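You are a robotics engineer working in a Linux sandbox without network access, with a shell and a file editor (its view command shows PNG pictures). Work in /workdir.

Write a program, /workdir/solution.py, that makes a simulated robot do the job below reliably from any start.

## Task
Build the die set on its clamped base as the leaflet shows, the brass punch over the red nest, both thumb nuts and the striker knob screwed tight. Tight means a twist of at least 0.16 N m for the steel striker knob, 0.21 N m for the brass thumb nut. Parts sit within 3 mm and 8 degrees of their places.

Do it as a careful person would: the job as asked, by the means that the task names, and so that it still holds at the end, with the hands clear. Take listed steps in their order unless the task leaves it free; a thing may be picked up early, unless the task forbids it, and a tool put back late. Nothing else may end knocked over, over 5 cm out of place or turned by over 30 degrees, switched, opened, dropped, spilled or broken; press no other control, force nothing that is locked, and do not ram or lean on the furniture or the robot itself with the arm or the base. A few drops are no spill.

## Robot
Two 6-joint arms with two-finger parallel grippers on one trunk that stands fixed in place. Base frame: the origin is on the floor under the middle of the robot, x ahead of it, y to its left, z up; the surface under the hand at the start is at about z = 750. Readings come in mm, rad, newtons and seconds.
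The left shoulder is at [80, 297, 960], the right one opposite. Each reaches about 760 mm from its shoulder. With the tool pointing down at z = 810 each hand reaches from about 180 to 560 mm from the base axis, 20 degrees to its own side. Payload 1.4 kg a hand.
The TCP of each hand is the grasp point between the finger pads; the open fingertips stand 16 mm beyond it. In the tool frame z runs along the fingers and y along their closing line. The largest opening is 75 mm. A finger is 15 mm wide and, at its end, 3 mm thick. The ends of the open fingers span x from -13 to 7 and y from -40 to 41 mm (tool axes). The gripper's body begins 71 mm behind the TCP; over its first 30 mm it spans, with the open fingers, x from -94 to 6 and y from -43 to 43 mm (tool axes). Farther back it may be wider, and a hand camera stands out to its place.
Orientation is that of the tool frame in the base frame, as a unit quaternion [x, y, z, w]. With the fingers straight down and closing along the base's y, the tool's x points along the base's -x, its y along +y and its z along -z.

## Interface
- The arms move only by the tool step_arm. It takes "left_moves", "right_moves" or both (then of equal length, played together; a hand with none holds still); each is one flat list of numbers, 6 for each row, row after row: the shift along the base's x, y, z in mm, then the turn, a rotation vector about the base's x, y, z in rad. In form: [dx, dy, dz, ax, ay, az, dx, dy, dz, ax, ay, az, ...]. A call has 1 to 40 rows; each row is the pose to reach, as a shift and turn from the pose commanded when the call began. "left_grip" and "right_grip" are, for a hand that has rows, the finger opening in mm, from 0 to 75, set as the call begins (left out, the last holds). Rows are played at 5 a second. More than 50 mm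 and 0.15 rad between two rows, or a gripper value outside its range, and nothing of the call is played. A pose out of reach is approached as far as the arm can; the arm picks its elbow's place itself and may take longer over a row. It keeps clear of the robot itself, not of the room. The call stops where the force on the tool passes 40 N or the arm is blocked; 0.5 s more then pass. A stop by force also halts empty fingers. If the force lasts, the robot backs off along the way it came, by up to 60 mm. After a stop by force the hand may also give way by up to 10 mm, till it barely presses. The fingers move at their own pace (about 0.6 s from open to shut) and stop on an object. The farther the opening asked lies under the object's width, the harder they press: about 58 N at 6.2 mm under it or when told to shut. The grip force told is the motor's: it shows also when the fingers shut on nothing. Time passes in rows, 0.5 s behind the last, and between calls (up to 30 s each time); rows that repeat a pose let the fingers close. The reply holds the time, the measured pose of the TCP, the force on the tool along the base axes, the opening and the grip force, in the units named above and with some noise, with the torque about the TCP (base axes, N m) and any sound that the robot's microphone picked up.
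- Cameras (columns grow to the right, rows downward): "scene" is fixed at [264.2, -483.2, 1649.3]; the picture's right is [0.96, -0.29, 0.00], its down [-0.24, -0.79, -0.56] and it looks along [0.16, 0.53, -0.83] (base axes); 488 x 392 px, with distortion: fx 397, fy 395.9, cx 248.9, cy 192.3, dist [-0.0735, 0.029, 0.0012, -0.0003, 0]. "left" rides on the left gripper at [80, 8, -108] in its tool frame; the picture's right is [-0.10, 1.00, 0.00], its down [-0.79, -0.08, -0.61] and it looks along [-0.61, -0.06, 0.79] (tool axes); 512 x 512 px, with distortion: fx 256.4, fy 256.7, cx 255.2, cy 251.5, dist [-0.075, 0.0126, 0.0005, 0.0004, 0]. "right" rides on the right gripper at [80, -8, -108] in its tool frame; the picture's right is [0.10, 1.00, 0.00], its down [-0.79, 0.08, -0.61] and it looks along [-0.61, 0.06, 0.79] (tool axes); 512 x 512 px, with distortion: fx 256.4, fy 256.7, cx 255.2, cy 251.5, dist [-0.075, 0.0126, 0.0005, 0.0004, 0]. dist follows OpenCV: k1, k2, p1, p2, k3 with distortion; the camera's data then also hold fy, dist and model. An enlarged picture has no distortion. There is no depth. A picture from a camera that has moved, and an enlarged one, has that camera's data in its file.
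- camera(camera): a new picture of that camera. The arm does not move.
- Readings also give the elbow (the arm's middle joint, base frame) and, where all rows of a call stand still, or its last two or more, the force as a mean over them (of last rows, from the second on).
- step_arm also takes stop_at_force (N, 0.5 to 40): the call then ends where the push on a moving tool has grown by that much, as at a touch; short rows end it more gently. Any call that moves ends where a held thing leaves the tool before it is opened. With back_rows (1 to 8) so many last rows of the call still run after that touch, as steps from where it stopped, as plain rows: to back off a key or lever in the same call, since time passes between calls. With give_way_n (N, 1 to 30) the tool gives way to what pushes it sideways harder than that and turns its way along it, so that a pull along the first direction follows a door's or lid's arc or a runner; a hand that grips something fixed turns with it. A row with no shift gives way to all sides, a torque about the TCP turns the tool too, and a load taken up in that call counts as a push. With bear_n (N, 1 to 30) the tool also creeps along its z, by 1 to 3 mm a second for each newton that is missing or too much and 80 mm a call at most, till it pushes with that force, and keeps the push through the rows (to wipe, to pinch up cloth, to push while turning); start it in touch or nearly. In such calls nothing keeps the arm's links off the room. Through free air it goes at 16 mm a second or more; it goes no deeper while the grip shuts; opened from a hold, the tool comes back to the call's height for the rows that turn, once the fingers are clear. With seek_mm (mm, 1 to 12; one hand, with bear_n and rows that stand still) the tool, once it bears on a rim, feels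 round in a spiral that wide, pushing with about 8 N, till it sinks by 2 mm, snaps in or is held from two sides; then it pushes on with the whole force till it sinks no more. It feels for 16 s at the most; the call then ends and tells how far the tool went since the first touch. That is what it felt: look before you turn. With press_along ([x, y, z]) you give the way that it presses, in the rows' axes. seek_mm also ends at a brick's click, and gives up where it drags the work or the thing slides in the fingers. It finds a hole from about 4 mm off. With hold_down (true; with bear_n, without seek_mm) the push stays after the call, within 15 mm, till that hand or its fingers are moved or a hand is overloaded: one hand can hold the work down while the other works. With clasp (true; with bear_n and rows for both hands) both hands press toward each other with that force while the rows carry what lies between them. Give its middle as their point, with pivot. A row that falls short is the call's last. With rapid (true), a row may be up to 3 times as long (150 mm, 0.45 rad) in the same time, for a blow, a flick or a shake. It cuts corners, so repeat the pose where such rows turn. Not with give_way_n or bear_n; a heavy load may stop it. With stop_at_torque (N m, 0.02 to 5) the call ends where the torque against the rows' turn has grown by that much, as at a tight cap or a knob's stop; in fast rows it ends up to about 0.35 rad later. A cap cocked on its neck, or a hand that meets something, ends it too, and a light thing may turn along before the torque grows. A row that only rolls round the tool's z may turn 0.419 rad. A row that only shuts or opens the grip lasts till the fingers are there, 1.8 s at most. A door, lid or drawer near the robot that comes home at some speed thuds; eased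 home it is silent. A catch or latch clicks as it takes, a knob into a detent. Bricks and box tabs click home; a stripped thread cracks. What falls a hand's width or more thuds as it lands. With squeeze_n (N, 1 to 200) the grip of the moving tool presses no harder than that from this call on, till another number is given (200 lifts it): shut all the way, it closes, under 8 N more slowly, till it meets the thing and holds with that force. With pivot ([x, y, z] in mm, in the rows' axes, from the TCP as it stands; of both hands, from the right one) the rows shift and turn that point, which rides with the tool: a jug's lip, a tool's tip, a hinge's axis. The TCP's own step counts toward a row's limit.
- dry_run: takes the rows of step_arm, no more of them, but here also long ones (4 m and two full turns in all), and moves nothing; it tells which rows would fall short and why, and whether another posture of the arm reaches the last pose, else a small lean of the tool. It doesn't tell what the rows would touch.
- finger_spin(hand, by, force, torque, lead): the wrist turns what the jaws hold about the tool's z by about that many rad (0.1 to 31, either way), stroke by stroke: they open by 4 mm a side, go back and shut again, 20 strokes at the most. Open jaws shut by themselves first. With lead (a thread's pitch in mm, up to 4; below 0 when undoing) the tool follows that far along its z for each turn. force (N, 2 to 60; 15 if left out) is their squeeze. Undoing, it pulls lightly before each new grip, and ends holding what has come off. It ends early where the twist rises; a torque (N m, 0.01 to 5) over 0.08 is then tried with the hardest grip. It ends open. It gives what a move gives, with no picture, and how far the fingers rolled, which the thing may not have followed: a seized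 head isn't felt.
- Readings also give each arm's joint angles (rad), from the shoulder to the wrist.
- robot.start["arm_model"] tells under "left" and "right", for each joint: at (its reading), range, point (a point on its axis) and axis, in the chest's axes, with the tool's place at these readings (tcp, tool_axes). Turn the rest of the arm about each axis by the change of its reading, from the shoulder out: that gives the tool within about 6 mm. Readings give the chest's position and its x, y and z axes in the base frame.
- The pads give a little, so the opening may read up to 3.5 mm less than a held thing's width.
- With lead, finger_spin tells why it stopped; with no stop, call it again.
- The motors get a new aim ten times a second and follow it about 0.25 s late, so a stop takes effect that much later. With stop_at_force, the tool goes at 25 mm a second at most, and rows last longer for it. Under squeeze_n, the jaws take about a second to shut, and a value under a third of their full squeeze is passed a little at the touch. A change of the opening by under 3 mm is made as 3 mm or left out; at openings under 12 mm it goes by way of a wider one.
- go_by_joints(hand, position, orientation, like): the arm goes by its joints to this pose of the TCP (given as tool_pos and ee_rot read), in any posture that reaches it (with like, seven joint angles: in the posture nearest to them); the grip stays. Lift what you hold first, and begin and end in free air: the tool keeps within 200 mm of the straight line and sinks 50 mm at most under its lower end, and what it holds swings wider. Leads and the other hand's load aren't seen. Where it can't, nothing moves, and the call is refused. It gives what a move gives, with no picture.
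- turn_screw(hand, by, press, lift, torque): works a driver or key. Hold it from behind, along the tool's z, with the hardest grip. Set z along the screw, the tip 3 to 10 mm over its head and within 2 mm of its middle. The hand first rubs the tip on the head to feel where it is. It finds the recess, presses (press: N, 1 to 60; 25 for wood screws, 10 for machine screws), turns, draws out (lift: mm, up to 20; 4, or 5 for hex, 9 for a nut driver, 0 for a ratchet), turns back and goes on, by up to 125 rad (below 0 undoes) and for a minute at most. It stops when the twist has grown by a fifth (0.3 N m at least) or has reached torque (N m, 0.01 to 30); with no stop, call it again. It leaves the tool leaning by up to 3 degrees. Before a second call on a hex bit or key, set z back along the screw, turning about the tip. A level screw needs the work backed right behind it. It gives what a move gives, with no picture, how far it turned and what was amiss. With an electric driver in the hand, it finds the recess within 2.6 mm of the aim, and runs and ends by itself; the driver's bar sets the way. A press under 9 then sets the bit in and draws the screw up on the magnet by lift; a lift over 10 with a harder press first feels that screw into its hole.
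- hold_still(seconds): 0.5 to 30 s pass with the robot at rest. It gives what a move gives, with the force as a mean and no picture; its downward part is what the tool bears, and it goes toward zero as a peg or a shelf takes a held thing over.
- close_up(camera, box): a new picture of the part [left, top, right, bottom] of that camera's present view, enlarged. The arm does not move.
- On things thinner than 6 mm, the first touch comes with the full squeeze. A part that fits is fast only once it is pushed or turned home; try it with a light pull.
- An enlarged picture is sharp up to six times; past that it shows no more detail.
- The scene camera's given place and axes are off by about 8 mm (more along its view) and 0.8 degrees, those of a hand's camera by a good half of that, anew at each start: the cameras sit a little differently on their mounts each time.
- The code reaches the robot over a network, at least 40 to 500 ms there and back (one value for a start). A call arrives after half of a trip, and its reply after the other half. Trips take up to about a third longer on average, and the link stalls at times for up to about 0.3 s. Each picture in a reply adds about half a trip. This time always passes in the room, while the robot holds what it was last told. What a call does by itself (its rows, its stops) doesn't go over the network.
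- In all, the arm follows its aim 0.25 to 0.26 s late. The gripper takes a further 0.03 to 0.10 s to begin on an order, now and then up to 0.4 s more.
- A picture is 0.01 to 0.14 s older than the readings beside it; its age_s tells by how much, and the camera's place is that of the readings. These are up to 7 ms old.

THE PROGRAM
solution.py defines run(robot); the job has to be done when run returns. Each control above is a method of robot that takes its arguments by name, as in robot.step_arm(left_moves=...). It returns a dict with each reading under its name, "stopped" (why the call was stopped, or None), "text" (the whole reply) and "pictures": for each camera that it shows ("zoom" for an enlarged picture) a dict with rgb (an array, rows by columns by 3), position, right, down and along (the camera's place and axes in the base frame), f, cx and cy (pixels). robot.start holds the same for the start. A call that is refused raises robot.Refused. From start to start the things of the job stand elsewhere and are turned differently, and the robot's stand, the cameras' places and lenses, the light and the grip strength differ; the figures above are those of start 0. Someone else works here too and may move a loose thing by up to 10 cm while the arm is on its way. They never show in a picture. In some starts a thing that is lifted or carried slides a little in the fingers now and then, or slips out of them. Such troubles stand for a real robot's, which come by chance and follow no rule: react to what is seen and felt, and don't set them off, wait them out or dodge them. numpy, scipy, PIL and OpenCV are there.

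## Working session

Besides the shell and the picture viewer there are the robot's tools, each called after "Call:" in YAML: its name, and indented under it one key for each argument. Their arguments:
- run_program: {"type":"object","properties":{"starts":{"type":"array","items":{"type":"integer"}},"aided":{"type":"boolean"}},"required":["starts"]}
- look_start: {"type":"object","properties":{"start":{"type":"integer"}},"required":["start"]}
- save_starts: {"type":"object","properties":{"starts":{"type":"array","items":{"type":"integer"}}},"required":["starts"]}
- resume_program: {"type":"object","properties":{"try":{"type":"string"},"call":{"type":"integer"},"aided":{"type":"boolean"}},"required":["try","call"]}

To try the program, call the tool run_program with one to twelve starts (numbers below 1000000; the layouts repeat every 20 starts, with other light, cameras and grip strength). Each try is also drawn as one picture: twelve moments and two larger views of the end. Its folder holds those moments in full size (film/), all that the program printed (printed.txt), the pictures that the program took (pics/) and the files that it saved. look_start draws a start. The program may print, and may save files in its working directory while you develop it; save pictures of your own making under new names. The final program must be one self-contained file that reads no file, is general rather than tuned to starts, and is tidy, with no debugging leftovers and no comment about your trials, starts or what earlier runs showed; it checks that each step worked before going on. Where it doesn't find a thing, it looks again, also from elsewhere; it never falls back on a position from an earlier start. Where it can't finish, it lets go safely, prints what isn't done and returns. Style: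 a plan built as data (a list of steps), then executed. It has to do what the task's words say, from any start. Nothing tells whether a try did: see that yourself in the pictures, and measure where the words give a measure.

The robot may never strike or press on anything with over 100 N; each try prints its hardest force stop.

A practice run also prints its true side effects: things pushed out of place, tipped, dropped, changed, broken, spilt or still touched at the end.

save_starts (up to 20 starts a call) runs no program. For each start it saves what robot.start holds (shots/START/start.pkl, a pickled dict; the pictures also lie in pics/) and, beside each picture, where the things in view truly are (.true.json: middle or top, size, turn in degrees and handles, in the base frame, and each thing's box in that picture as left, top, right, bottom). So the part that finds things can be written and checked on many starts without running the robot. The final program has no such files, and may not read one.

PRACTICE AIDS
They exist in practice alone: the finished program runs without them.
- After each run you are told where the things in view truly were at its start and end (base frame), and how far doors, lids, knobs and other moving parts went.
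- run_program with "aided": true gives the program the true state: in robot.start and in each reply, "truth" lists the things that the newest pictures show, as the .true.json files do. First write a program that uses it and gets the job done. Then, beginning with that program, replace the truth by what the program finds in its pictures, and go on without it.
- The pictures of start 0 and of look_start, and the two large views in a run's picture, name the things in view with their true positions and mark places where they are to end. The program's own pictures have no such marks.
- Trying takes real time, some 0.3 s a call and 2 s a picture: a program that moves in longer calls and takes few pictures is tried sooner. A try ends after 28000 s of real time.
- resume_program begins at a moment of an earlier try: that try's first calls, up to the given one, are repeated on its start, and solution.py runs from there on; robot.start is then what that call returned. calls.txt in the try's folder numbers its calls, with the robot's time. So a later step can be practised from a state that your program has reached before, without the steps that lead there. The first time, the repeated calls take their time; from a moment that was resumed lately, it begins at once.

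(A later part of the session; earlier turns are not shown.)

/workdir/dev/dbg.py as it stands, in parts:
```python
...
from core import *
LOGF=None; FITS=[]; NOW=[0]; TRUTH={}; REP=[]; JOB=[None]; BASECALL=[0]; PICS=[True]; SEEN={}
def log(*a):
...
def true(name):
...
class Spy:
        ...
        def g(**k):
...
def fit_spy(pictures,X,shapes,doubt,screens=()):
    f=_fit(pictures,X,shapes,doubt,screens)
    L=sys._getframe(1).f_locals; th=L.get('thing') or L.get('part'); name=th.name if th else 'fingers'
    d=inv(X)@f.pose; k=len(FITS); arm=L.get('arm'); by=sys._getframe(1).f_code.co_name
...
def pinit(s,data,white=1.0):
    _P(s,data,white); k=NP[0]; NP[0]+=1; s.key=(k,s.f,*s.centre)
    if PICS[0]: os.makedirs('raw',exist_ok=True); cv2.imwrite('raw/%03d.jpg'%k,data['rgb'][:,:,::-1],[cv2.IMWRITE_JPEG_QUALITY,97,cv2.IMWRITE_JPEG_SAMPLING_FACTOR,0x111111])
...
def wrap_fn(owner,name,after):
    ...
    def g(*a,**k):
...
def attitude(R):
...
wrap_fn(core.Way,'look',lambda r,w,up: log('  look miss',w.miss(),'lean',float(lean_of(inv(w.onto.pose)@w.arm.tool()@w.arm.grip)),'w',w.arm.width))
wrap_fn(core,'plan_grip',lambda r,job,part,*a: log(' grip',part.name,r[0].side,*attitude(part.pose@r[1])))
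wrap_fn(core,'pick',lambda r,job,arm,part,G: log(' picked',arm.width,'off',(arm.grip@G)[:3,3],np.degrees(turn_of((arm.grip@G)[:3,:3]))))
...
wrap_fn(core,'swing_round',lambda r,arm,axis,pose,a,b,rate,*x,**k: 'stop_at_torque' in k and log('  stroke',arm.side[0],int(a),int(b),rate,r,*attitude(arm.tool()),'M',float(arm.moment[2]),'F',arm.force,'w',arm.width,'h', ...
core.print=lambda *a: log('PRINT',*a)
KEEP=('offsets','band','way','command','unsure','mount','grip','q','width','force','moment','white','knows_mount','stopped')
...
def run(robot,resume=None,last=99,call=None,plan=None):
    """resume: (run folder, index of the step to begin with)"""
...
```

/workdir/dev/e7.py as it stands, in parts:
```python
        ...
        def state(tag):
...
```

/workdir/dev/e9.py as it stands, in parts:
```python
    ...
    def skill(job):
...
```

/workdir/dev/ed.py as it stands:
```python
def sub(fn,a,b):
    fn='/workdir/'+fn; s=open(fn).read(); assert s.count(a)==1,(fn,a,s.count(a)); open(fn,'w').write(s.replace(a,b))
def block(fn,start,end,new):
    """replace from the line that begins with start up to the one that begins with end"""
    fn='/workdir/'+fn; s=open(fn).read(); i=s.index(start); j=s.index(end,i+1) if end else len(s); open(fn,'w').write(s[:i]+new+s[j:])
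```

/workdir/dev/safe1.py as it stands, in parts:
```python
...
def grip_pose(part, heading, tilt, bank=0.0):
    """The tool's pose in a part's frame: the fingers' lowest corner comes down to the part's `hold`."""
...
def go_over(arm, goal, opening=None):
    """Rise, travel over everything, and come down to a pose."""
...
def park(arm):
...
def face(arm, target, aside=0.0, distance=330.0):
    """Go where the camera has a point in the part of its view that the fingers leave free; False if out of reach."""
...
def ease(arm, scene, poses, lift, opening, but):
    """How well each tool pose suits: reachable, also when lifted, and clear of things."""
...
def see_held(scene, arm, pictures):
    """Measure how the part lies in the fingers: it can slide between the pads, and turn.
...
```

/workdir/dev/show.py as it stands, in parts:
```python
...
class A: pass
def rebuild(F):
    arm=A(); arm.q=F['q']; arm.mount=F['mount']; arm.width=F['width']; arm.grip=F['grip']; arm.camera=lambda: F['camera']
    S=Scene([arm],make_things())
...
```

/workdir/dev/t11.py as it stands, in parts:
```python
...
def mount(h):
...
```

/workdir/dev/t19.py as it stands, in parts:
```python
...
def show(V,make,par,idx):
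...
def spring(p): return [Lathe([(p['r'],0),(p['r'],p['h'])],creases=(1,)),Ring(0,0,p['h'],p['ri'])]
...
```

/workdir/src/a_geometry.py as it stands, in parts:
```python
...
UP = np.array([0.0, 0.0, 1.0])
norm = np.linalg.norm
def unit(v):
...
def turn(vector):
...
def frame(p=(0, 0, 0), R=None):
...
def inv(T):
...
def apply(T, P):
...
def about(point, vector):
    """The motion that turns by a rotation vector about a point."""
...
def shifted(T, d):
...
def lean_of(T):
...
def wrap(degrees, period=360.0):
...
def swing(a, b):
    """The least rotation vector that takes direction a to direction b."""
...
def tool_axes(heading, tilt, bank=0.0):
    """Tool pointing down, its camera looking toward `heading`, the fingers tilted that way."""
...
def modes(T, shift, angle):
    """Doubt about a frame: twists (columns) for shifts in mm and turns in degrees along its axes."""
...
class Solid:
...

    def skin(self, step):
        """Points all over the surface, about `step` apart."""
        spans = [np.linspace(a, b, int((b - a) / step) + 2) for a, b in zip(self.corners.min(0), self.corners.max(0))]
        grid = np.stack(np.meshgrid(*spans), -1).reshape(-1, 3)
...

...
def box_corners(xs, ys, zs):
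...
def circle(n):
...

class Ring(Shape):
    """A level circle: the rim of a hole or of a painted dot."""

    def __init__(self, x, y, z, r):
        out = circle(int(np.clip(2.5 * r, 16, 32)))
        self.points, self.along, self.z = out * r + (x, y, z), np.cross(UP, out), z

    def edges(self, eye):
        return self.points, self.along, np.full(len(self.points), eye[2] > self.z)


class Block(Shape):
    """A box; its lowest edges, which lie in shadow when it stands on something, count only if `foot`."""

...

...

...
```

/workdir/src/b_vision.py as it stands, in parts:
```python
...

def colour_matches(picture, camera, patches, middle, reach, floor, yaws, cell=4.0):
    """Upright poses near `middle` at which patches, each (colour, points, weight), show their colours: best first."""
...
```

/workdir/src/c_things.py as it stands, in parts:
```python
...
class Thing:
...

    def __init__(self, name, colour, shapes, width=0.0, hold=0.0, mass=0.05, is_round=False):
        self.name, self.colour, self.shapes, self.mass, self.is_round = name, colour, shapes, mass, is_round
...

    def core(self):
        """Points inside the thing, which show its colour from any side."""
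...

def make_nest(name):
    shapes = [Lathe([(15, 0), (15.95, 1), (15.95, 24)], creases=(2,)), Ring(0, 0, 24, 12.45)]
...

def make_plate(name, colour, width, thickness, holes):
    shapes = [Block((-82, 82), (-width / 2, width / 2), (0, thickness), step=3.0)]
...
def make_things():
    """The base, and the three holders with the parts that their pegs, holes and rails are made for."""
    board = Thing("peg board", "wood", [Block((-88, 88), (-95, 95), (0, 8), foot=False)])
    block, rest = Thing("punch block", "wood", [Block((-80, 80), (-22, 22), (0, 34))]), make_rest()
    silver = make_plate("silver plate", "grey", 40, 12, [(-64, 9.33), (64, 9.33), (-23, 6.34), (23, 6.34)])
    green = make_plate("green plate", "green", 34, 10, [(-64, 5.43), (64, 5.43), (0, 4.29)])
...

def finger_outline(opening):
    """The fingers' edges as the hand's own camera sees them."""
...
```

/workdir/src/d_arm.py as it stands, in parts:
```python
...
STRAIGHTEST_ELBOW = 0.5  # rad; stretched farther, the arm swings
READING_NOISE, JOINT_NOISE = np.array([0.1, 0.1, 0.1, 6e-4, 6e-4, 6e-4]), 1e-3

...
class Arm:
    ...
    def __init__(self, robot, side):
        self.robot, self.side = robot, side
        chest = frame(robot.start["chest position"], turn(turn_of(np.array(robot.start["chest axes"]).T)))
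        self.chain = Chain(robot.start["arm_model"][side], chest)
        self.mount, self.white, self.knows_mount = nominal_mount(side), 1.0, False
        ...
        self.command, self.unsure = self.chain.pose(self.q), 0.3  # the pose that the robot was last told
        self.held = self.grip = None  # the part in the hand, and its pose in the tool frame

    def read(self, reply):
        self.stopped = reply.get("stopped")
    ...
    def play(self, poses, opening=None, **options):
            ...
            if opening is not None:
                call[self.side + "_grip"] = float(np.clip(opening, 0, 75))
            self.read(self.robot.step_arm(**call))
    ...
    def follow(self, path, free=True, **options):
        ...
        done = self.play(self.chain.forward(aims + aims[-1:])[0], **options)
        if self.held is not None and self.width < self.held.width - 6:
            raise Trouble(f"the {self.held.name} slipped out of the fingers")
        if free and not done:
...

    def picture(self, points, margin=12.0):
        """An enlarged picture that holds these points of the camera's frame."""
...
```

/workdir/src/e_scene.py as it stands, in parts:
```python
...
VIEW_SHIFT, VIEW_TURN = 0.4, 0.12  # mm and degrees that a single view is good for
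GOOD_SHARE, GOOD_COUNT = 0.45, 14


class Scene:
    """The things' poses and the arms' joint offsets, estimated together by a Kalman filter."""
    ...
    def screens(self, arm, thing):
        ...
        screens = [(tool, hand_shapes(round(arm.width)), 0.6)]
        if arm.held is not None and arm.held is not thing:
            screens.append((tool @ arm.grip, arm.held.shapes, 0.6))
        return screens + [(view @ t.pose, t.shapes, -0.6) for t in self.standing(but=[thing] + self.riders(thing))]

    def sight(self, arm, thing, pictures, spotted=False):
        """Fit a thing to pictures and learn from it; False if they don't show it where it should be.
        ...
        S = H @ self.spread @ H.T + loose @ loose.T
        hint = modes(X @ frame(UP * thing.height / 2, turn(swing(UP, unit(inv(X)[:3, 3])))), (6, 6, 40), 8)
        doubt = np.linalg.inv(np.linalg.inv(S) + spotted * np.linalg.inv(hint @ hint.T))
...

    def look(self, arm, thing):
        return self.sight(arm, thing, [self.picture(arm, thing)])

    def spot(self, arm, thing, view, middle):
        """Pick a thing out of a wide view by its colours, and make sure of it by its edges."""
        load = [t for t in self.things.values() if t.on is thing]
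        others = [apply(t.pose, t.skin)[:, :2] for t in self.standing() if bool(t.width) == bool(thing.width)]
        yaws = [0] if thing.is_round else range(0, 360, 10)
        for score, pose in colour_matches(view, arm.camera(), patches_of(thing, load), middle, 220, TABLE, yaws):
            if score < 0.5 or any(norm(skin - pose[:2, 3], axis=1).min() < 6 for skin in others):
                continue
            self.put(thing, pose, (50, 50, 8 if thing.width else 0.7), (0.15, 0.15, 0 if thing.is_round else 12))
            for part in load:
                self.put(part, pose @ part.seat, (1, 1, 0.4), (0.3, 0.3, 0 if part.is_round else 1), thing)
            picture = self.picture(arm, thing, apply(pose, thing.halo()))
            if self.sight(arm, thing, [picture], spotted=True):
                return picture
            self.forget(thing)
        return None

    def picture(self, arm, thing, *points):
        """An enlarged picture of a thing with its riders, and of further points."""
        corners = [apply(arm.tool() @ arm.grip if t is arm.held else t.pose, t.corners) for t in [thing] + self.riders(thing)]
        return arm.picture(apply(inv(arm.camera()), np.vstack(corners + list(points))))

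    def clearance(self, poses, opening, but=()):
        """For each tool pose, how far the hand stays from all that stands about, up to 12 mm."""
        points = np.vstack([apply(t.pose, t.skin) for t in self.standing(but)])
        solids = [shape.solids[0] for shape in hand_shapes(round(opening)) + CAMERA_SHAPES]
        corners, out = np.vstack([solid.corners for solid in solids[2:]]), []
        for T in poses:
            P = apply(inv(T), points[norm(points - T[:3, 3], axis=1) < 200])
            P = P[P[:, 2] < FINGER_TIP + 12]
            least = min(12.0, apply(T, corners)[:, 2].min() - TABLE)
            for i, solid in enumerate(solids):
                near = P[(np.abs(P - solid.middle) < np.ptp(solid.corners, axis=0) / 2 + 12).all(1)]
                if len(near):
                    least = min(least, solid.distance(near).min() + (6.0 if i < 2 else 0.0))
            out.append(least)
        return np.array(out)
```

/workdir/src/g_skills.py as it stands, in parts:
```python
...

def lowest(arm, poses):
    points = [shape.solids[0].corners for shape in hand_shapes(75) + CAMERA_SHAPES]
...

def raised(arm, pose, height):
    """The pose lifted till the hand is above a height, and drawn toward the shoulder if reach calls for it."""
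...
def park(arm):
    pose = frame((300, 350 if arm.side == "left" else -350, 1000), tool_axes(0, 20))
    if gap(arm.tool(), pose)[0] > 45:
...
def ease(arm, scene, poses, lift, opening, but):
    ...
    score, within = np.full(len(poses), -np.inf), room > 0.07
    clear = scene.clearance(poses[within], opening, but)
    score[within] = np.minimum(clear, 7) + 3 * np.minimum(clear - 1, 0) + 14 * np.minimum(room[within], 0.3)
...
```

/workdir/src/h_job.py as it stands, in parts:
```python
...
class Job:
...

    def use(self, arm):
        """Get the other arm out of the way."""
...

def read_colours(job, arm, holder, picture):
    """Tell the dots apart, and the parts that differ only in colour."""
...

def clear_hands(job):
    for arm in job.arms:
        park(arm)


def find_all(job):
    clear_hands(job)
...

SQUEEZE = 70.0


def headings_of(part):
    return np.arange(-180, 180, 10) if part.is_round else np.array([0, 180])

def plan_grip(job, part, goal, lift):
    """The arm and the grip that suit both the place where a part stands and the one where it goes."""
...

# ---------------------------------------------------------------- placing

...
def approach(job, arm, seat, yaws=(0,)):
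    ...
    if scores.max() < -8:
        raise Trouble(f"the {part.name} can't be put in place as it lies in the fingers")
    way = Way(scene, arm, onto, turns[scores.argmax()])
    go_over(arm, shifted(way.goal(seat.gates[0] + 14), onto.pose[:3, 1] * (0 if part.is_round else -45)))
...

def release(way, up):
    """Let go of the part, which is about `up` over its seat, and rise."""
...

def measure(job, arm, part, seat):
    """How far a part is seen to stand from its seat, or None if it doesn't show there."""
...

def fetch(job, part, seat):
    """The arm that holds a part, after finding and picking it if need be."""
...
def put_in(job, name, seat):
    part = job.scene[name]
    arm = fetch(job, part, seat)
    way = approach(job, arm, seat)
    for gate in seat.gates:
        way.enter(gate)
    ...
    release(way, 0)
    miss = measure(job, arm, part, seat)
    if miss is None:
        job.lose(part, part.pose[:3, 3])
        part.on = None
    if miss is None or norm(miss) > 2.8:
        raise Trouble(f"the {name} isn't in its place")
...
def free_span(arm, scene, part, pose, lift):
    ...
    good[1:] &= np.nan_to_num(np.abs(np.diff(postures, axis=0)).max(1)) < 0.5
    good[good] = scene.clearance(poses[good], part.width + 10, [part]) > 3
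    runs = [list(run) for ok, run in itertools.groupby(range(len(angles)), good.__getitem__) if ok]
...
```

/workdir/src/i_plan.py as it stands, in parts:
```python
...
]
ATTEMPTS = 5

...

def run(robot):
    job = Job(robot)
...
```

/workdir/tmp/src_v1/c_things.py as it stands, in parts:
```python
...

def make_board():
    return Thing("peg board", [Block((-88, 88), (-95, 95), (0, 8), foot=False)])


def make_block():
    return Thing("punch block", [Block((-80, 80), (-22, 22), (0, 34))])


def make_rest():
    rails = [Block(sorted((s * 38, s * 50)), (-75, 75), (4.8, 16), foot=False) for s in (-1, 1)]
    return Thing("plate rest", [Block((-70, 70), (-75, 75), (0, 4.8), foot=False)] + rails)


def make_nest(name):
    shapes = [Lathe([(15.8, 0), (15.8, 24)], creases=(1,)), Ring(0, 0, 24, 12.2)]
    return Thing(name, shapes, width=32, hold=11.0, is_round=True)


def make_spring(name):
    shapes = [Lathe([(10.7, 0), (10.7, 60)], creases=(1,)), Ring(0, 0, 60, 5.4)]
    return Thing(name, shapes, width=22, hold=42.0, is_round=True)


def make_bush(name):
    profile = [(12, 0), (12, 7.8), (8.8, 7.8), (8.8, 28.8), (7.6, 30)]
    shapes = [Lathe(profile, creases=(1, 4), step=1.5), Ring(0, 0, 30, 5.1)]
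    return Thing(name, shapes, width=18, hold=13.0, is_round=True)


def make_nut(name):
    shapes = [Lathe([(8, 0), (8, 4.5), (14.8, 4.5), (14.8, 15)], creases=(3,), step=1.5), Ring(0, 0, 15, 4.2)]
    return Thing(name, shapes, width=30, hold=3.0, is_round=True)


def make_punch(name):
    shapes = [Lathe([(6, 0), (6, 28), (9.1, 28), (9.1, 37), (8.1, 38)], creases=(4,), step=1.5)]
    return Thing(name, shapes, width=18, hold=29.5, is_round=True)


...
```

View /workdir/tmp/m.png

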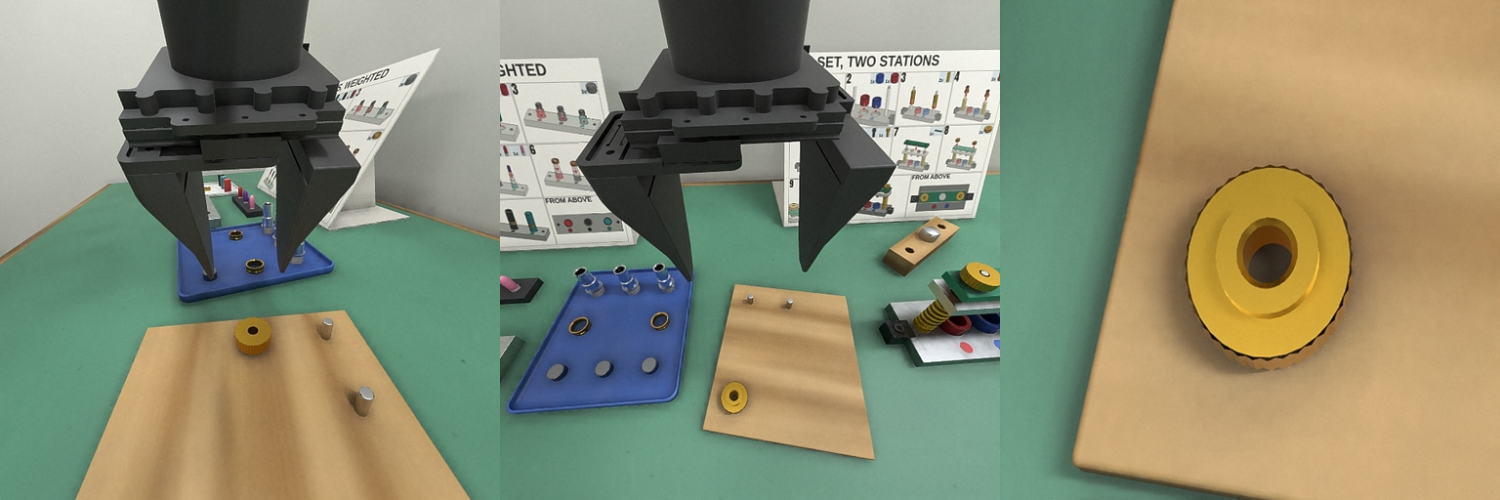

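```bash
cd /workdir/dev; python3 - <<'E'
from ed import *
# ---- shapes
block('src/a_geometry.py','class Ring(Shape):','class Block(Shape):','''class Ring(Shape):
    """A level circle, the rim of a hole or of a painted dot, on a face that looks up (1) or down (-1)."""

    def __init__(self, x, y, z, r, facing=1):
        out = circle(int(np.clip(2.5 * r, 16, 32)))
        self.points, self.along, self.z, self.facing = out * r + (x, y, z), np.cross(UP, out), z, facing

    def edges(self, eye):
        return self.points, self.along, np.full(len(self.points), self.facing * (eye[2] - self.z) > 0)


''')
# ---- things
block('src/c_things.py','    def __init__(self, name, colour, shapes, width','    def core(self):','''    def __init__(self, name, colour, shapes, width=0.0, hold=0.0, waist=None, mass=0.05):
        self.name, self.colour, self.shapes, self.mass = name, colour, shapes, mass
        self.width, self.hold = width, hold  # across what, and from which height up, the fingers take it
        self.waist = waist  # the height and width at which a round part is taken when it has fallen over
        self.is_round = waist is not None
        self.solids = [solid for shape in shapes for solid in shape.solids]
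        self.corners = np.vstack([solid.corners for solid in self.solids])
        self.skin = np.vstack([solid.skin(6.0) for solid in self.solids])
        self.height = self.corners[:, 2].max()
        self.middle = UP * self.height / 2
        self.radius = norm(self.corners - self.middle, axis=1).max()
        self.pose = self.on = self.seat = None  # also what carries it, and its pose on that
        self.dots = []

''')
block('src/c_things.py','def make_nest(name):','def make_plate(','''def make_board():
    pegs = [Obstacle(box_corners((x - 4, x + 4), (60, 68), (8, 24))) for x in (-58, 0)]
    return Thing("peg board", "wood", [Block((-88, 88), (-95, 95), (0, 8), foot=False)] + pegs)


def make_nest(name):
    shapes = [Lathe([(15, 0), (15.95, 1), (15.95, 24)], creases=(0, 2)), Ring(0, 0, 24, 12.45)]
    return Thing(name, "paint", shapes, width=32, hold=11.0, waist=(9, 32))


def make_spring(name):
    shapes = [Lathe([(10.7, 0), (10.7, 60)], creases=(0, 1)), Ring(0, 0, 60, 5.5), Ring(0, 0, 0, 5.5, -1)]
    return Thing(name, "gold", shapes, width=22, hold=42.0, waist=(18, 22))


def make_bush(name):
    profile = [(12, 0), (12, 8), (9, 8), (9, 28.6), (7.8, 30.1)]
    shapes = [Lathe(profile, creases=(0, 1, 3, 4), step=1.5), Ring(0, 0, 30.1, 5.15), Ring(0, 0, 0, 5.15, -1)]
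    return Thing(name, "gold", shapes, width=18, hold=13.0, waist=(4, 24))


def make_nut(name):
    profile = [(9, 0), (9, 5), (14.7, 5), (14.7, 15)]
    shapes = [Lathe(profile, creases=(0, 2, 3), step=1.5), Ring(0, 0, 15, 4.25), Ring(0, 0, 0, 4.25, -1)]
    return Thing(name, "gold", shapes, width=30, hold=3.0, waist=(9, 30))


def make_punch(name, colour):
    profile = [(4.5, 0), (6, 1.5), (6, 28.3), (9.55, 28.3), (9.55, 37.4), (8.95, 38)]
    return Thing(name, colour, [Lathe(profile, creases=(5,), step=1.5)], width=19, hold=29.5, waist=(12, 12))


def make_knob(name):
    profile = [(3.1, 0), (3.1, 2), (4, 2), (4, 8.2), (14, 8.2), (14, 22.3), (12, 25), (6, 26.7), (1, 27)]
    return Thing(name, "grey", [Lathe(profile, creases=(4, 5, 6), step=1.5)], width=28, hold=10.5, waist=(14, 28))


''')
sub('src/c_things.py','''    board = Thing("peg board", "wood", [Block((-88, 88), (-95, 95), (0, 8), foot=False)])
    block, rest = Thing("punch block", "wood", [Block((-80, 80), (-22, 22), (0, 34))]), make_rest()
''','''    board, block, rest = make_board(), Thing("punch block", "wood", [Block((-80, 80), (-22, 22), (0, 34))]), make_rest()
''')
sub('src/c_things.py','''def finger_outline(opening):''','''def hand_solids(opening):
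    """The two fingertips, then the rest of the hand."""
    return [shape.solids[0] for shape in hand_shapes(round(opening)) + CAMERA_SHAPES]


def hand_corners(opening):
    return np.vstack([solid.corners for solid in hand_solids(opening)])


def clearance(poses, opening, points, tips=3.0):
    """For each tool pose, how far the hand stays from the table and from some points, up to 12 mm.
    The fingertips have to come close, so their distance counts `tips` times."""
    out = []
    for T in poses:
        P, least = apply(inv(T), points[norm(points - T[:3, 3], axis=1) < 220]), 12.0
        for i, solid in enumerate(hand_solids(opening)):
            near = P[(np.abs(P - solid.middle) < np.ptp(solid.corners, axis=0) / 2 + 12).all(1)]
            distance = np.r_[solid.distance(near), apply(T, solid.corners)[:, 2] - TABLE].min()
            least = min(least, distance * (tips if i < 2 else 1))
        out.append(least)
    return np.array(out)


def finger_outline(opening):''')
sub('src/a_geometry.py',".max(1)\n\n    def skin(",".max(1, initial=-np.inf)\n\n    def skin(") if False else None
# ---- arm
sub('src/d_arm.py','''        if self.held is not None and self.width < self.held.width - 6:
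''','''        if self.held is not None and self.width < SHUT:
''')
sub('src/d_arm.py',"READING_NOISE, JOINT_NOISE =","SHUT = 4.0  # mm; fingers this close hold nothing\nREADING_NOISE, JOINT_NOISE =")
sub('src/d_arm.py',"        self.robot, self.side = robot, side\n","        self.robot, self.side = robot, side\n        self.outward = np.array([0, 1.0 if side == \"left\" else -1.0, 0])\n")
# ---- scene
sub('src/e_scene.py','''        if arm.held is not None and arm.held is not thing:
            screens.append((tool @ arm.grip, arm.held.shapes, 0.6))
''','''        if arm.held is not None and arm.held is not thing:
            screens.append((tool @ arm.grip, arm.held.shapes, 0.6))
        screens += [(view @ thing.pose @ inv(other.grip), hand_shapes(round(other.width)), 0.6)
                    for other in self.arms if other is not arm and other.held is thing]
''')
sub('src/e_scene.py',"hint = modes(X @ frame(UP * thing.height / 2, turn(swing(UP, unit(inv(X)[:3, 3])))), (6, 6, 40), 8)","hint = in_sight(apply(X, thing.middle), (6, 6, 40), 8)")
sub('src/e_scene.py','''class Scene:''','''def in_sight(point, shift, angle):
    """Doubt about something at a point of the camera's frame: across the line of sight, and along it."""
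    return modes(frame(point, turn(swing(UP, unit(point)))), shift, angle)


def worth(found):
    """The edge points of a fit that were found, less those that were not."""
    return found.count * (2 - 1 / max(found.share, 0.01))


class Scene:''')
sub('src/e_scene.py',"GOOD_SHARE, GOOD_COUNT = 0.45, 14\n","""GOOD_SHARE, GOOD_COUNT = 0.45, 14
WAYS_TO_LIE = [turn(UP * 2 * np.pi * i / count) @ turn((0, np.radians(lean), 0))
               for lean, count in ((0, 1), (37, 8), (90, 12), (140, 6), (180, 1)) for i in range(count)]
""")
block('src/e_scene.py','    def spot(self','    def picture(self','''    def spot(self, arm, thing, view, middle):
        """Pick a level thing out of a wide view by its colours, and make sure of it by its edges."""
        load = [t for t in self.things.values() if t.on is thing]
        others = [apply(t.pose, t.skin)[:, :2] for t in self.standing() if bool(t.width) == bool(thing.width)]
        height, lean = (10, 6) if thing.width else (0.7, 0.15)
        for score, pose in colour_matches(view, arm.camera(), patches_of(thing, load), middle, 220, TABLE):
            if score < 0.5 or any(norm(skin - pose[:2, 3], axis=1).min() < 6 for skin in others):
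                continue
            self.put(thing, pose, (50, 50, height), (lean, lean, 12))
            for part in load:
                self.put(part, pose @ part.seat, (1, 1, 0.4), (0.3, 0.3, 0 if part.is_round else 1), thing)
            picture = self.picture(arm, thing, apply(pose, thing.halo()))
            if self.sight(arm, thing, [picture], spotted=True):
                return picture
            self.forget(thing)
        return None

    def strays(self, arm, part, view):
        """Places where a wide view shows a patch like a part that no known thing accounts for."""
        camera, back = arm.camera(), inv(arm.camera())

        def on_table(uv):
            rays = np.c_[(uv - view.centre) / view.f, np.ones(len(uv))]
            return rays * ((camera[2, 3] - TABLE) / np.maximum(-rays @ camera[2, :3], 0.01))[:, None]

        alike = [(back @ t.pose, t.shapes, 3.0) for t in self.standing() if t.colour == part.colour]
        v, u = np.nonzero(view.colours[part.colour])
        P, mask = on_table(np.c_[u, v]), np.zeros(view.size[::-1], np.uint8)
        mask[v, u] = (norm(P, axis=1) < 520) & ~hidden(P, alike + [(inv(arm.mount), hand_shapes(round(arm.width)), 4.0)])
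        for step, size in ((cv2.MORPH_OPEN, 3), (cv2.MORPH_CLOSE, 7)):
            mask = cv2.morphologyEx(mask, step, np.ones((size, size), np.uint8))
        _, _, stats, centres = cv2.connectedComponentsWithStats(mask)
        for area, P in zip(stats[1:, cv2.CC_STAT_AREA], on_table(centres[1:])):
            ray = np.outer(np.linspace(0.4, 1, 100), P)
            place = ray[np.argmax(np.r_[hidden(ray[:-1], self.screens(arm, part)), True])] - 14 * unit(P)
            if 0.15 < area / (part.width * part.height * (view.f / place[2]) ** 2) < 3.5:
                yield apply(camera, place)

    def make_out(self, arm, part, place):
        """The pose of a round part near a place, whichever way up it lies, and the picture; None if it isn't there."""
        view, screens = inv(arm.camera()), self.screens(arm, part)
        picture = arm.picture(apply(view, place + part.radius * np.array(box_corners(*[(-1, 1)] * 3))), margin=4)

        def refit(X, angle):
            doubt = np.c_[in_sight(apply(X, part.middle), (4, 4, 10), 0), modes(X @ frame(part.middle), 0, (angle, angle, 0))]
            return fit([picture], X, part.shapes, doubt, screens)

        fits = [refit(view @ frame(place, R) @ frame(-part.middle), 12) for R in WAYS_TO_LIE]
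        best = max((refit(found.pose, 6) for found in sorted(fits, key=worth)[-5:]), key=worth)
        pose = arm.camera() @ best.pose
        known = any(norm(apply(t.pose, t.middle) - apply(pose, part.middle)) < 12 for t in self.standing([part]) if t.is_round)
        return None if known or best.share < 0.55 or best.count < GOOD_COUNT else (pose, picture)

''')
block('src/e_scene.py','    def clearance(self',None,'''    def points(self, but=()):
        """Points all over what stands about."""
        return np.vstack([apply(t.pose, t.skin) for t in self.standing(but)])
''')
sub('src/b_vision.py',"def colour_matches(picture, camera, patches, middle, reach, floor, yaws, cell=4.0):","def colour_matches(picture, camera, patches, middle, reach, floor, yaws=range(0, 360, 10), cell=4.0):")
# ---- skills
block('src/g_skills.py','def lowest(arm, poses):','def raised(','''def waist_grip(part, heading, tilt):
    R = tool_axes(heading, tilt)
    return frame(UP * part.waist[0] - R @ PAD, R)


def lowest(arm, poses):
    points = hand_corners(75)
    if arm.held is not None:
        points = np.vstack([points, apply(arm.grip, arm.held.corners)])
    return min(apply(T, points)[:, 2].min() for T in poses)


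''')
sub('src/g_skills.py','''frame((300, 350 if arm.side == "left" else -350, 1000), tool_axes(0, 20))''','''frame((300, 0, 1000) + 350 * arm.outward, tool_axes(0, 20))''')
sub('src/g_skills.py',"scene.clearance(poses[within], opening, but)","clearance(poses[within], opening, scene.points(but))")
sub('src/h_job.py',"scene.clearance(poses[good], part.width + 10, [part]) > 3","clearance(poses[good], part.width + 10, scene.points([part])) > 3")
E
grep -n "is_round" ../src/*.py | grep -v "^../src/c_" | cut -c1-170
```

```text
../src/e_scene.py:128:                self.put(part, pose @ part.seat, (1, 1, 0.4), (0.3, 0.3, 0 if part.is_round else 1), thing)
../src/e_scene.py:168:        known = any(norm(apply(t.pose, t.middle) - apply(pose, part.middle)) < 12 for t in self.standing([part]) if t.is_round)
../src/g_skills.py:105:    kept = part.is_round and norm(np.cross(unit(now), before)) < 1.5
../src/h_job.py:88:    return np.arange(-180, 180, 10) if part.is_round else np.array([0, 180])
../src/h_job.py:94:    for arm, tilt, bank in itertools.product(job.arms, range(15, 56, 5), [0] if part.is_round else (0, 8, -8, 16, -16)):
../src/h_job.py:170:            if part.is_round:
../src/h_job.py:232:    go_over(arm, shifted(way.goal(seat.gates[0] + 14), onto.pose[:3, 1] * (0 if part.is_round else -45)))
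../src/h_job.py:234:    if not part.is_round:
../src/h_job.py:244:    scene.put(part, pose, (0.5, 0.5, 2), (1, 1, 0 if part.is_round else 0.5), way.onto)
```

```bash
cd /workdir/dev; python3 - <<'E'
from ed import *
sub('src/c_things.py',"        self.dots = []\n","        self.dots, self.two_ended = [], False\n")
sub('src/c_things.py','''    return Thing(name, "gold", shapes, width=22, hold=42.0, waist=(18, 22))
''','''    spring = Thing(name, "gold", shapes, width=22, hold=42.0, waist=(18, 22))
    spring.two_ended = True
    return spring
''')
sub('src/e_scene.py','''        pose = arm.camera() @ best.pose
''','''        pose = arm.camera() @ best.pose
        if part.two_ended and pose[:3, 2] @ (0.3, 0, 1) < 0:
            pose = pose @ about(part.middle, (np.pi, 0, 0))
''')
sub('src/e_scene.py','''    def look(self, arm, thing):
        return self.sight(arm, thing, [self.picture(arm, thing)])
''','''    def look(self, arm, thing, spotted=False):
        return self.sight(arm, thing, [self.picture(arm, thing)], spotted)
''')
sub('src/d_arm.py',"        self.held = self.grip = None  # the part in the hand, and its pose in the tool frame\n","        self.held = self.grip = None  # the part in the hand, and its pose in the tool frame\n        self.opening = self.width  # as last ordered\n")
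sub('src/d_arm.py','''                call[self.side + "_grip"] = float(np.clip(opening, 0, 75))''','''                call[self.side + "_grip"] = self.opening = float(np.clip(opening, 0, 75))''')
block('src/h_job.py','    def use(self, arm):','def read_colours(','''    def other(self, arm):
        return self.arms[arm is self.arms[0]]

    def use(self, arm):
        """Get the other arm out of the way."""
        park(self.other(arm))
        return arm

    def nearer(self, place):
        return self.use(self.arms[int(place[1] < 0)])

    def lose(self, thing, place):
        self.last_seen[thing], thing.on = place[:2].copy(), None
        self.scene.forget(thing)

    def holding(self, part):
        return next((arm for arm in self.arms if arm.held is part), None)


def find(job, things):
    """Look for things where they were last seen, from several sides, and then all over the table."""
    scene, views = job.scene, [(job.last_seen[t], aside) for t in things if t in job.last_seen for aside in (0, -45, 45)]
    for (x, y), aside in views + [(place, 0) for place in SWEEP]:
        missing = [thing for thing in things if thing.pose is None]
        if not missing:
            return
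        arm = job.nearer((x, y))
        if not face(arm, np.array([x, y, TABLE]), aside):
            continue
        view = arm.view()
        for thing in missing:
            if thing.is_round:
                seen = [scene.make_out(arm, thing, place) for place in scene.strays(arm, thing, view)]
                any(study(job, thing, apply(pose, thing.middle)) for pose, _ in filter(None, seen))
            elif picture := scene.spot(arm, thing, view, (x, y)):
                read_colours(job, arm, thing, picture)
    if any(thing.pose is None for thing in things):
        raise Trouble("can't find the " + " or the ".join(thing.name for thing in things if thing.pose is None))


def study(job, part, place):
    """Look at a round part from several sides, till two views agree on how it lies."""
    scene, arm = job.scene, job.nearer(place)
    for aside in (-40, 40, 0, -20, 20):
        if face(arm, place, aside, 210) and (seen := scene.make_out(arm, part, place)):
            pose, picture = seen
            if part.pose is not None and part.pose[:3, 2] @ pose[:3, 2] > 0.95 and scene.sight(arm, part, [picture]):
                return True
            scene.put(part, pose, 15, (8, 8, 0))
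            scene.sight(arm, part, [picture], spotted=True)
            place = apply(part.pose, part.middle)
    scene.forget(part)
    return False


''')
block('src/h_job.py','def plan_grip(','# ---------------------------------------------------------------- placing','''def off_the_floor(part, grips):
    """Grips on a stray part, raised by up to 5 mm where the fingertips would touch what it lies on."""
    poses, floor = part.pose @ np.array(grips), apply(part.pose, part.corners)[:, 2].min()
    if part.on is None:
        tips = np.vstack([solid.corners for solid in hand_solids(part.width + 14)[:2]])
        poses[:, 2, 3] += np.clip(floor + 2.5 - poses[:, 2, 3] - (poses[:, 2, :3] @ tips.T).min(1), 0, 5)
    return inv(part.pose) @ poses


def plan_grip(job, part, goal, lift):
    """The arm and the grip that suit both the place where a part is and the one where it goes.
    A part that has fallen over may be taken by its waist instead, to be handed over."""
    options = []

    def weigh(arm, grips, bonus):
        grips = off_the_floor(part, grips)
        here = ease(arm, job.scene, part.pose @ grips, 45, part.width + 14, [part])
        if np.isfinite(here.max()):
            options.append((here.max() + bonus(), arm, grips[here.argmax()]))

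    for arm, tilt, bank in itertools.product(job.arms, TILTS, [0] if part.is_round else (0, 8, -8, 16, -16)):
        grips = np.array([grip_pose(part, heading, tilt, bank) for heading in headings_of(part)])
        weigh(arm, grips, lambda: ease(arm, job.scene, goal @ grips, lift, part.width + 6, [part]).max()
              - 0.04 * abs(tilt - 22) - 0.4 * abs(bank))
    if part.is_round and lean_of(part.pose) > 20:
        for arm, tilt in itertools.product(job.arms, range(70, 311, 10)):
            weigh(arm, [waist_grip(part, heading, tilt) for heading in headings_of(part)],
                  lambda: 4 - 0.01 * abs(tilt - 195) - 0.25 * max(0, abs(tilt - 198) - 65))
    score, arm, grip = max(options, key=lambda option: option[0], default=(-np.inf, None, None))
    if score < -10:
        raise Trouble(f"no hand can take the {part.name} to its place")
    return arm, grip


def make_sure(job, arm, part, with_holder):
    """Look at a part before taking it: someone may have moved it, or its holder."""
    scene, holder = job.scene, part.on
    if with_holder and holder is not None and holder.colour == "wood":
        scene.loosen(holder, (3, 3, 0), (0, 0, 1.5))
        if not scene.look(arm, holder):
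            job.lose(holder, holder.pose[:3, 3])
            raise Trouble(f"the {holder.name} isn't where it was")
    if not scene.look(arm, part):
        if not with_holder:
            make_sure(job, arm, part, True)
            return
        job.lose(part, part.pose[:3, 3])
        raise Trouble(f"the {part.name} isn't where it was")


def grasp(job, arm, part, grip):
    """Come at a part, looking twice, and close the fingers on it."""
    away = UP if grip[2, 2] < -0.5 else -grip[:3, 2]
    outside = (part.corners @ away).max() - apply(grip, (FINGER_BACK, 0, FINGER_TIP)) @ away + 4
    make_sure(job, arm, part, True)
    arm.slide(part.pose @ shifted(grip, away * outside))
    make_sure(job, arm, part, False)
    arm.slide(part.pose @ grip, 25, free=False)
    if arm.stopped or (inv(part.pose) @ arm.tool() - grip)[:3, 3] @ away > 4:
        raise Trouble(f"the fingers met something on the way to the {part.name}")
    arm.set_fingers(0, squeeze_n=SQUEEZE)
    widths = [part.width, part.waist[1]] if part.is_round else [part.width]
    if not min(widths) - 5 < arm.width < max(widths) + 5:
        raise Trouble(f"the fingers didn't close on the {part.name}")
    arm.held, arm.grip = part, inv(arm.tool()) @ part.pose
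    arm.grip[1, 3] += apply(inv(grip), part.middle)[1] - apply(arm.grip, part.middle)[1]
    part.pose = part.on = None


def pick(job, arm, part, grip):
    top = apply(part.pose, part.corners)[:, 2].max()
    go_over(arm, raised(arm, part.pose @ grip, max(HOVER, top + 12)), opening=part.width + 14)
    grasp(job, arm, part, grip)
    arm.slide(shifted(arm.tool(), UP * 36), 25, free=False)
    see_held(job.scene, arm, [job.scene.picture(arm, part)])


def plan_meeting(job, giver, goal, lift):
    """A pose for a held part at which the other hand can take it the right way round, and that grip."""
    part, taker, options = giver.held, job.other(giver), []
    skin = apply(frame(MEETING) @ inv(giver.grip), np.vstack([solid.skin(4.0) for solid in hand_solids(giver.width)]))
    poses = np.array([frame(MEETING, R) for R in Rotation.random(6000, random_state=0).as_matrix() if R[:, 2] @ taker.outward > 0.35])
    room = np.min([giver.room(poses @ frame(UP * up) @ inv(giver.grip)) for up in (0, -60)], axis=0)
    poses, room = poses[room > 0.1], room[room > 0.1]
    for tilt in TILTS if len(poses) else ():
        grips = np.array([grip_pose(part, heading, tilt) for heading in headings_of(part)])
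        there = ease(taker, job.scene, goal @ grips, lift, part.width + 6, [part]).max()
        free = np.min([clearance(frame(MEETING + UP * up) @ grips, part.width + 12, skin, 1.0) for up in (0, 15, 45, 90)], axis=0)
        for i in np.flatnonzero((free > 2) & (free > free.max() - 1.5) & (there > -4)):
            both = np.min([room] + [taker.room(poses @ shifted(grips[i], UP * up)) for up in (0, 110)], axis=0)
            if both.max() > 0.1:
                options.append((there + 1.5 * min(free[i], 7) + 14 * min(both.max(), 0.4), poses[both.argmax()], grips[i]))
    if not options:
        raise Trouble(f"the {part.name} can't be put in place as it lies in the fingers")
    return max(options, key=lambda option: option[0])[1:]


def hand_over(job, giver, goal, lift):
    """Pass a part that lies the wrong way in one hand to the other."""
    part, taker = giver.held, job.other(giver)
    pose, grip = plan_meeting(job, giver, goal, lift)
    go_over(giver, frame((340, 0, 1000) + 250 * giver.outward, (pose @ inv(giver.grip))[:3, :3]))
    go_over(taker, pose @ shifted(grip, UP * 110), opening=part.width + 12)
    for up in (-60, 0):
        giver.slide(pose @ frame(UP * up) @ inv(giver.grip), 70)
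    see_held(job.scene, giver, [job.scene.picture(giver, part)])
    job.scene.put(part, giver.tool() @ giver.grip, 7, (3, 3, 0))
    try:
        taker.slide(part.pose @ shifted(grip, UP * 50))
        grasp(job, taker, part, grip)
        giver.held = None
    finally:
        empty, away = (taker, pose[:3, 2]) if giver.held else (giver, -giver.tool()[:3, 2])
        part.pose = None
        empty.set_fingers(part.width + 14)
        empty.slide(shifted(empty.tool(), 35 * away), 30, free=False)
        empty.slide(shifted(empty.tool(), 45 * away + 50 * empty.outward), 70, free=False)
    see_held(job.scene, job.use(taker), [job.scene.picture(taker, part)])
    return taker


''')
sub('src/h_job.py',"SQUEEZE = 70.0\n","SQUEEZE = 70.0\nTILTS = range(15, 56, 5)\nMEETING = np.array([400.0, 0.0, 1010.0])  # where one hand passes a part to the other\n")
sub('src/h_job.py','''        raise Trouble(f"the {part.name} can't be put in place as it lies in the fingers")
    way =''','''        return approach(job, hand_over(job, arm, onto.pose @ turns[0], seat.gates[0] + 16), seat, yaws)
    way =''')
block('src/h_job.py','def release(way, up):','def measure(','''def let_go(arm):
    width, arm.held = arm.width, None
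    arm.set_fingers(width + 10)
    arm.slide(shifted(arm.tool(), UP * 30), 30, free=False)


def release(way, up):
    """Let go of the part, which is about `up` over its seat."""
    part, pose = way.arm.held, way.onto.pose @ frame(way.seat[:3, 3] + UP * up)
    way.scene.put(part, pose, (0.5, 0.5, 2), (1, 1, 0 if part.is_round else 0.5), way.onto)
    let_go(way.arm)


def set_down(job, arm):
    """Put what a hand holds on a free spot of the table, standing or lying."""
    scene, part, base = job.scene, arm.held, job.scene["base"]
    tilt = min(range(-30, 46), key=lambda t: abs(wrap(lean_of(tool_axes(0, t) @ arm.grip[:3, :3]), 90)))
    low = np.vstack([hand_corners(arm.width + 10), apply(arm.grip, part.corners)]) @ tool_axes(0, tilt)[2]
    poses = np.array([frame((x, 0, TABLE - low.min()) + y * arm.outward, tool_axes(heading, tilt))
                      for x in range(340, 581, 40) for y in range(0, 321, 40) for heading in range(-90, 91, 45)])
    points = scene.points()
    free = [norm((points - apply(T @ arm.grip, part.middle))[:, :2], axis=1).min() - part.radius for T in poses]
    pose = poses[np.argmax(ease(arm, scene, poses, 45, arm.width + 10, []) + 0.5 * np.minimum(free, 30))]
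    way = Way(scene, job.use(arm), base, inv(base.pose) @ pose @ arm.grip)
    go_over(arm, way.goal(20))
    all(way.down(up) for up in (8, 4, 1, -2, -5))
    job.lose(part, pose[:3, 3])
    let_go(arm)


''')
block('src/h_job.py','def fetch(job, part, seat):','    for gate in seat.gates:','''def fell_in_place(job, part, goal, onto):
    """Whether a part that was lost near its seat shows there from two sides."""
    if part.on is not None or norm(job.last_seen[part] - goal[:2, 3]) > 50:
        return False
    arm = job.nearer(goal[:3, 3])
    job.scene.put(part, goal, (1, 1, 5), (2, 2, 0 if part.is_round else 0.5), onto)
    if all(face(arm, goal[:3, 3], aside, 220) and job.scene.look(arm, part, spotted=True) for aside in (-30, 30)):
        return True
    job.lose(part, goal[:3, 3])
    return False


def fetch(job, part, seat):
    """The arm that holds a part, after finding and picking it if need be."""
    arm, onto = job.holding(part), job.scene[seat.onto]
    if arm is None:
        if part.pose is None and not fell_in_place(job, part, onto.pose @ seat_pose(job, seat), onto):
            find(job, [part.on or part])
        arm, grip = plan_grip(job, part, onto.pose @ seat_pose(job, seat), seat.gates[0] + 16)
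        pick(job, job.use(arm), part, grip)
    return arm


def put_in(job, name, seat):
    part = job.scene[name]
    way = approach(job, fetch(job, part, seat), seat)
''')
sub('src/h_job.py','''    miss = measure(job, arm, part, seat)
    if miss is None:
        job.lose(part, part.pose[:3, 3])
        part.on = None
''','''    miss = measure(job, way.arm, part, seat)
    if miss is None:
        job.lose(part, part.pose[:3, 3])
''')
sub('src/h_job.py','''    arm = fetch(job, part, seat)
    way = approach(job, arm, seat, (0, -FIRST_TURN))''','''    way = approach(job, fetch(job, part, seat), seat, (0, -FIRST_TURN))''')
sub('src/h_job.py','''    miss = measure(job, arm, part, seat)
    if miss is None or norm(miss[:2]) > 1.5''','''    miss = measure(job, way.arm, part, seat)
    if miss is None:
        job.lose(part, part.pose[:3, 3])
    if miss is None or norm(miss[:2]) > 1.5''')
sub('src/h_job.py','''def clear_hands(job):
    for arm in job.arms:
''','''def clear_hands(job):
    for arm in job.arms:
        if arm.held is not None:
            set_down(job, arm)
    for arm in job.arms:
''')
block('src/i_plan.py','ATTEMPTS = 5','def run(robot):','''ATTEMPTS = 8


def recover(job, start_afresh):
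    """After a trouble: note what has left the fingers, and open empty hands."""
    for arm in job.arms:
        if arm.held is not None and arm.width < SHUT:
            job.lose(arm.held, arm.tool()[:3, 3])
            arm.held = None
        if arm.held is None and arm.opening == 0:
            arm.set_fingers(arm.width + 12)
        if arm.held is not None and start_afresh:
            set_down(job, arm)


def carry_out(job, step):
    """Try a step till it works. If the same trouble comes twice running, the part is set down and taken anew."""
    troubles = []
    while len(troubles) < ATTEMPTS:
        try:
            if troubles:
                recover(job, troubles[-1] in troubles[-2:-1])
            step.skill(job, *step.arguments)
            return True
        except (Trouble, job.robot.Refused) as trouble:
            print(f"{step.words}: {trouble}")
            troubles.append(str(trouble))
    return False


''')
sub('src/h_job.py','''def clear_hands(job):
    for arm in job.arms:
        if arm.held is not None:
            set_down(job, arm)
    for arm in job.arms:
''','''def clear_hands(job):
    recover(job, True)
    for arm in job.arms:
''')
# dev hooks
sub('dev/dbg.py',"    L=sys._getframe(1).f_locals; th=","    if sys._getframe(1).f_code.co_name=='refit': TRIED.append(f); return f\n    L=sys._getframe(1).f_locals; th=")
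sub('dev/dbg.py',"LOGF=None; ","LOGF=None; TRIED=[]; STRAY=[]; ")
sub('dev/dbg.py',"core.print=lambda","""def state(arm):
    return dict(side=arm.side,q=arm.q.copy(),mount=arm.mount.copy(),width=arm.width,held=None,grip=None,camera=arm.camera(),white=arm.white,poses={t.name:(t.pose,t.on and t.on.name) for t in JOB[0].scene.standing()})
def made_out(r,S,arm,part,place):
    C=arm.camera(); L=sorted(TRIED[-5:],key=core.worth)[::-1]; TRIED.clear(); k=len(FITS); f=L[0]
    rival=[g for g in L if g.pose[:3,2]@f.pose[:3,2]<.9][:1]
    log('   out#%d'%k,arm.side[0],part.name,r is not None,'at',place.round(),'->',apply(C@f.pose,part.middle).round(),*['axis %s %.2f/%d'%((C@g.pose)[:3,2].round(2).tolist(),g.share,core.worth(g)) for g in [f]+rival],'r',LASTPIC[0][0])
    FITS.append(dict(state(arm),name=part.name,X0=f.pose,X=f.pose,share=f.share,count=f.count,pics=[LASTPIC[0]],by='make_out',place=place,truth=true(part.name)))
wrap_fn(core.Scene,'make_out',made_out)
_strays=core.Scene.strays
def strays(S,arm,part,view):
    out=list(_strays(S,arm,part,view)); log('   strays#%d'%len(FITS),part.name,[p.round().tolist() for p in out],'r',view.key[0],true(part.name))
    FITS.append(dict(state(arm),name=part.name,pics=[view.key],by='strays',truth=true(part.name))); return out
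core.Scene.strays=strays
wrap_fn(core,'plan_meeting',lambda r,job,giver,*a: log(' meeting: giver',giver.side,(r[0]@inv(giver.grip))[:3,2],'taker',(r[0]@r[1])[:3,2],*attitude(r[1])))
wrap_fn(core,'hand_over',lambda arm,*a: log(' handed',arm.width,*attitude(inv(arm.grip))))
wrap_fn(core,'set_down',lambda r,job,arm: log(' set down',arm.tool()[:3,3]))
DROP={}
_travel=core.Arm.travel
def travel(arm,q,pace=1.0,**k):
    \"\"\"practice: let a part fall on its way\"\"\"
    if arm.held is not None and DROP.get(arm.held.name):
        s=DROP[arm.held.name].pop(0); _travel(arm,arm.q+s*(q-arm.q),pace); log('DROP',arm.held.name,arm.tool()[:3,3])
        arm.set_fingers(arm.width+8); arm.set_fingers(0); arm.width=min(arm.width,1); arm.follow(np.array([arm.q]*2))
    return _travel(arm,q,pace,**k)
core.Arm.travel=travel
core.print=lambda""")
sub('dev/dbg.py',"s.key=(k,s.f,*s.centre)","s.key=LASTPIC[0]=(k,s.f,*s.centre)")
sub('dev/dbg.py',"NP=[0]","NP=[0]; LASTPIC=[None]")
sub('dev/dbg.py',"*attitude(part.pose@r[1])))","*attitude(part.pose@r[1]),'in part',int(np.degrees(np.arctan2(r[1][2,0]*-1,-r[1][2,2]))%360)))")
sub('dev/show.py',"arm=A(); arm.q","arm=A(); arm.side=F['side']; arm.q")
E
cd /workdir/dev; OMP_NUM_THREADS=1 python3 mock.py 0 15
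```

```text
Traceback (most recent call last):
  File "/workdir/dev/mock.py", line 75, in <module>
    r=CUR[0]=Mock(int(n)); r.n=int(n); t=time.time(); dbg.run(r); print(n,int(r.r['t']),r.calls,[l[18:100] for l in open(f'log{n}.txt') if 'PRINT' in l][:3],summary(n))
                                                      ~~~~~~~^^^
  File "/workdir/dev/dbg.py", line 121, in run
    try: core.run(robot)
         ~~~~~~~~^^^^^^^
  File "/workdir/src/i_plan.py", line 62, in run
    left = list(itertools.dropwhile(lambda step: carry_out(job, step), PLAN))
  File "/workdir/src/i_plan.py", line 62, in <lambda>
    left = list(itertools.dropwhile(lambda step: carry_out(job, step), PLAN))
                                                 ~~~~~~~~~^^^^^^^^^^^
  File "/workdir/dev/dbg.py", line 119, in carry
    i=([s.words for s in plan]+[step.words]).index(step.words); keep(job,i); log('STEP',i,step.words,'cpu',int(time.process_time())); return _carry(job,step)
                                                                                                                                             ~~~~~~^^^^^^^^^^
  File "/workdir/src/i_plan.py", line 52, in carry_out
    step.skill(job, *step.arguments)
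    ~~~~~~~~~~^^^^^^^^^^^^^^^^^^^^^^
  File "/workdir/src/h_job.py", line 92, in find_all
    find(job, [thing for thing in job.scene.things.values() if not thing.width])
    ~~~~^^^^^^^^^^^^^^^^^^^^^^^^^^^^^^^^^^^^^^^^^^^^^^^^^^^^^^^^^^^^^^^^^^^^^^^^
  File "/workdir/src/h_job.py", line 51, in find
    elif picture := scene.spot(arm, thing, view, (x, y)):
                    ~~~~~~~~~~^^^^^^^^^^^^^^^^^^^^^^^^^^
  File "/workdir/src/e_scene.py", line 123, in spot
    for score, pose in colour_matches(view, arm.camera(), patches_of(thing, load), middle, 220, TABLE):
                       ~~~~~~~~~~~~~~^^^^^^^^^^^^^^^^^^^^^^^^^^^^^^^^^^^^^^^^^^^^^^^^^^^^^^^^^^^^^^^^^
TypeError: matches() missing 1 required positional argument: 'yaws'
```

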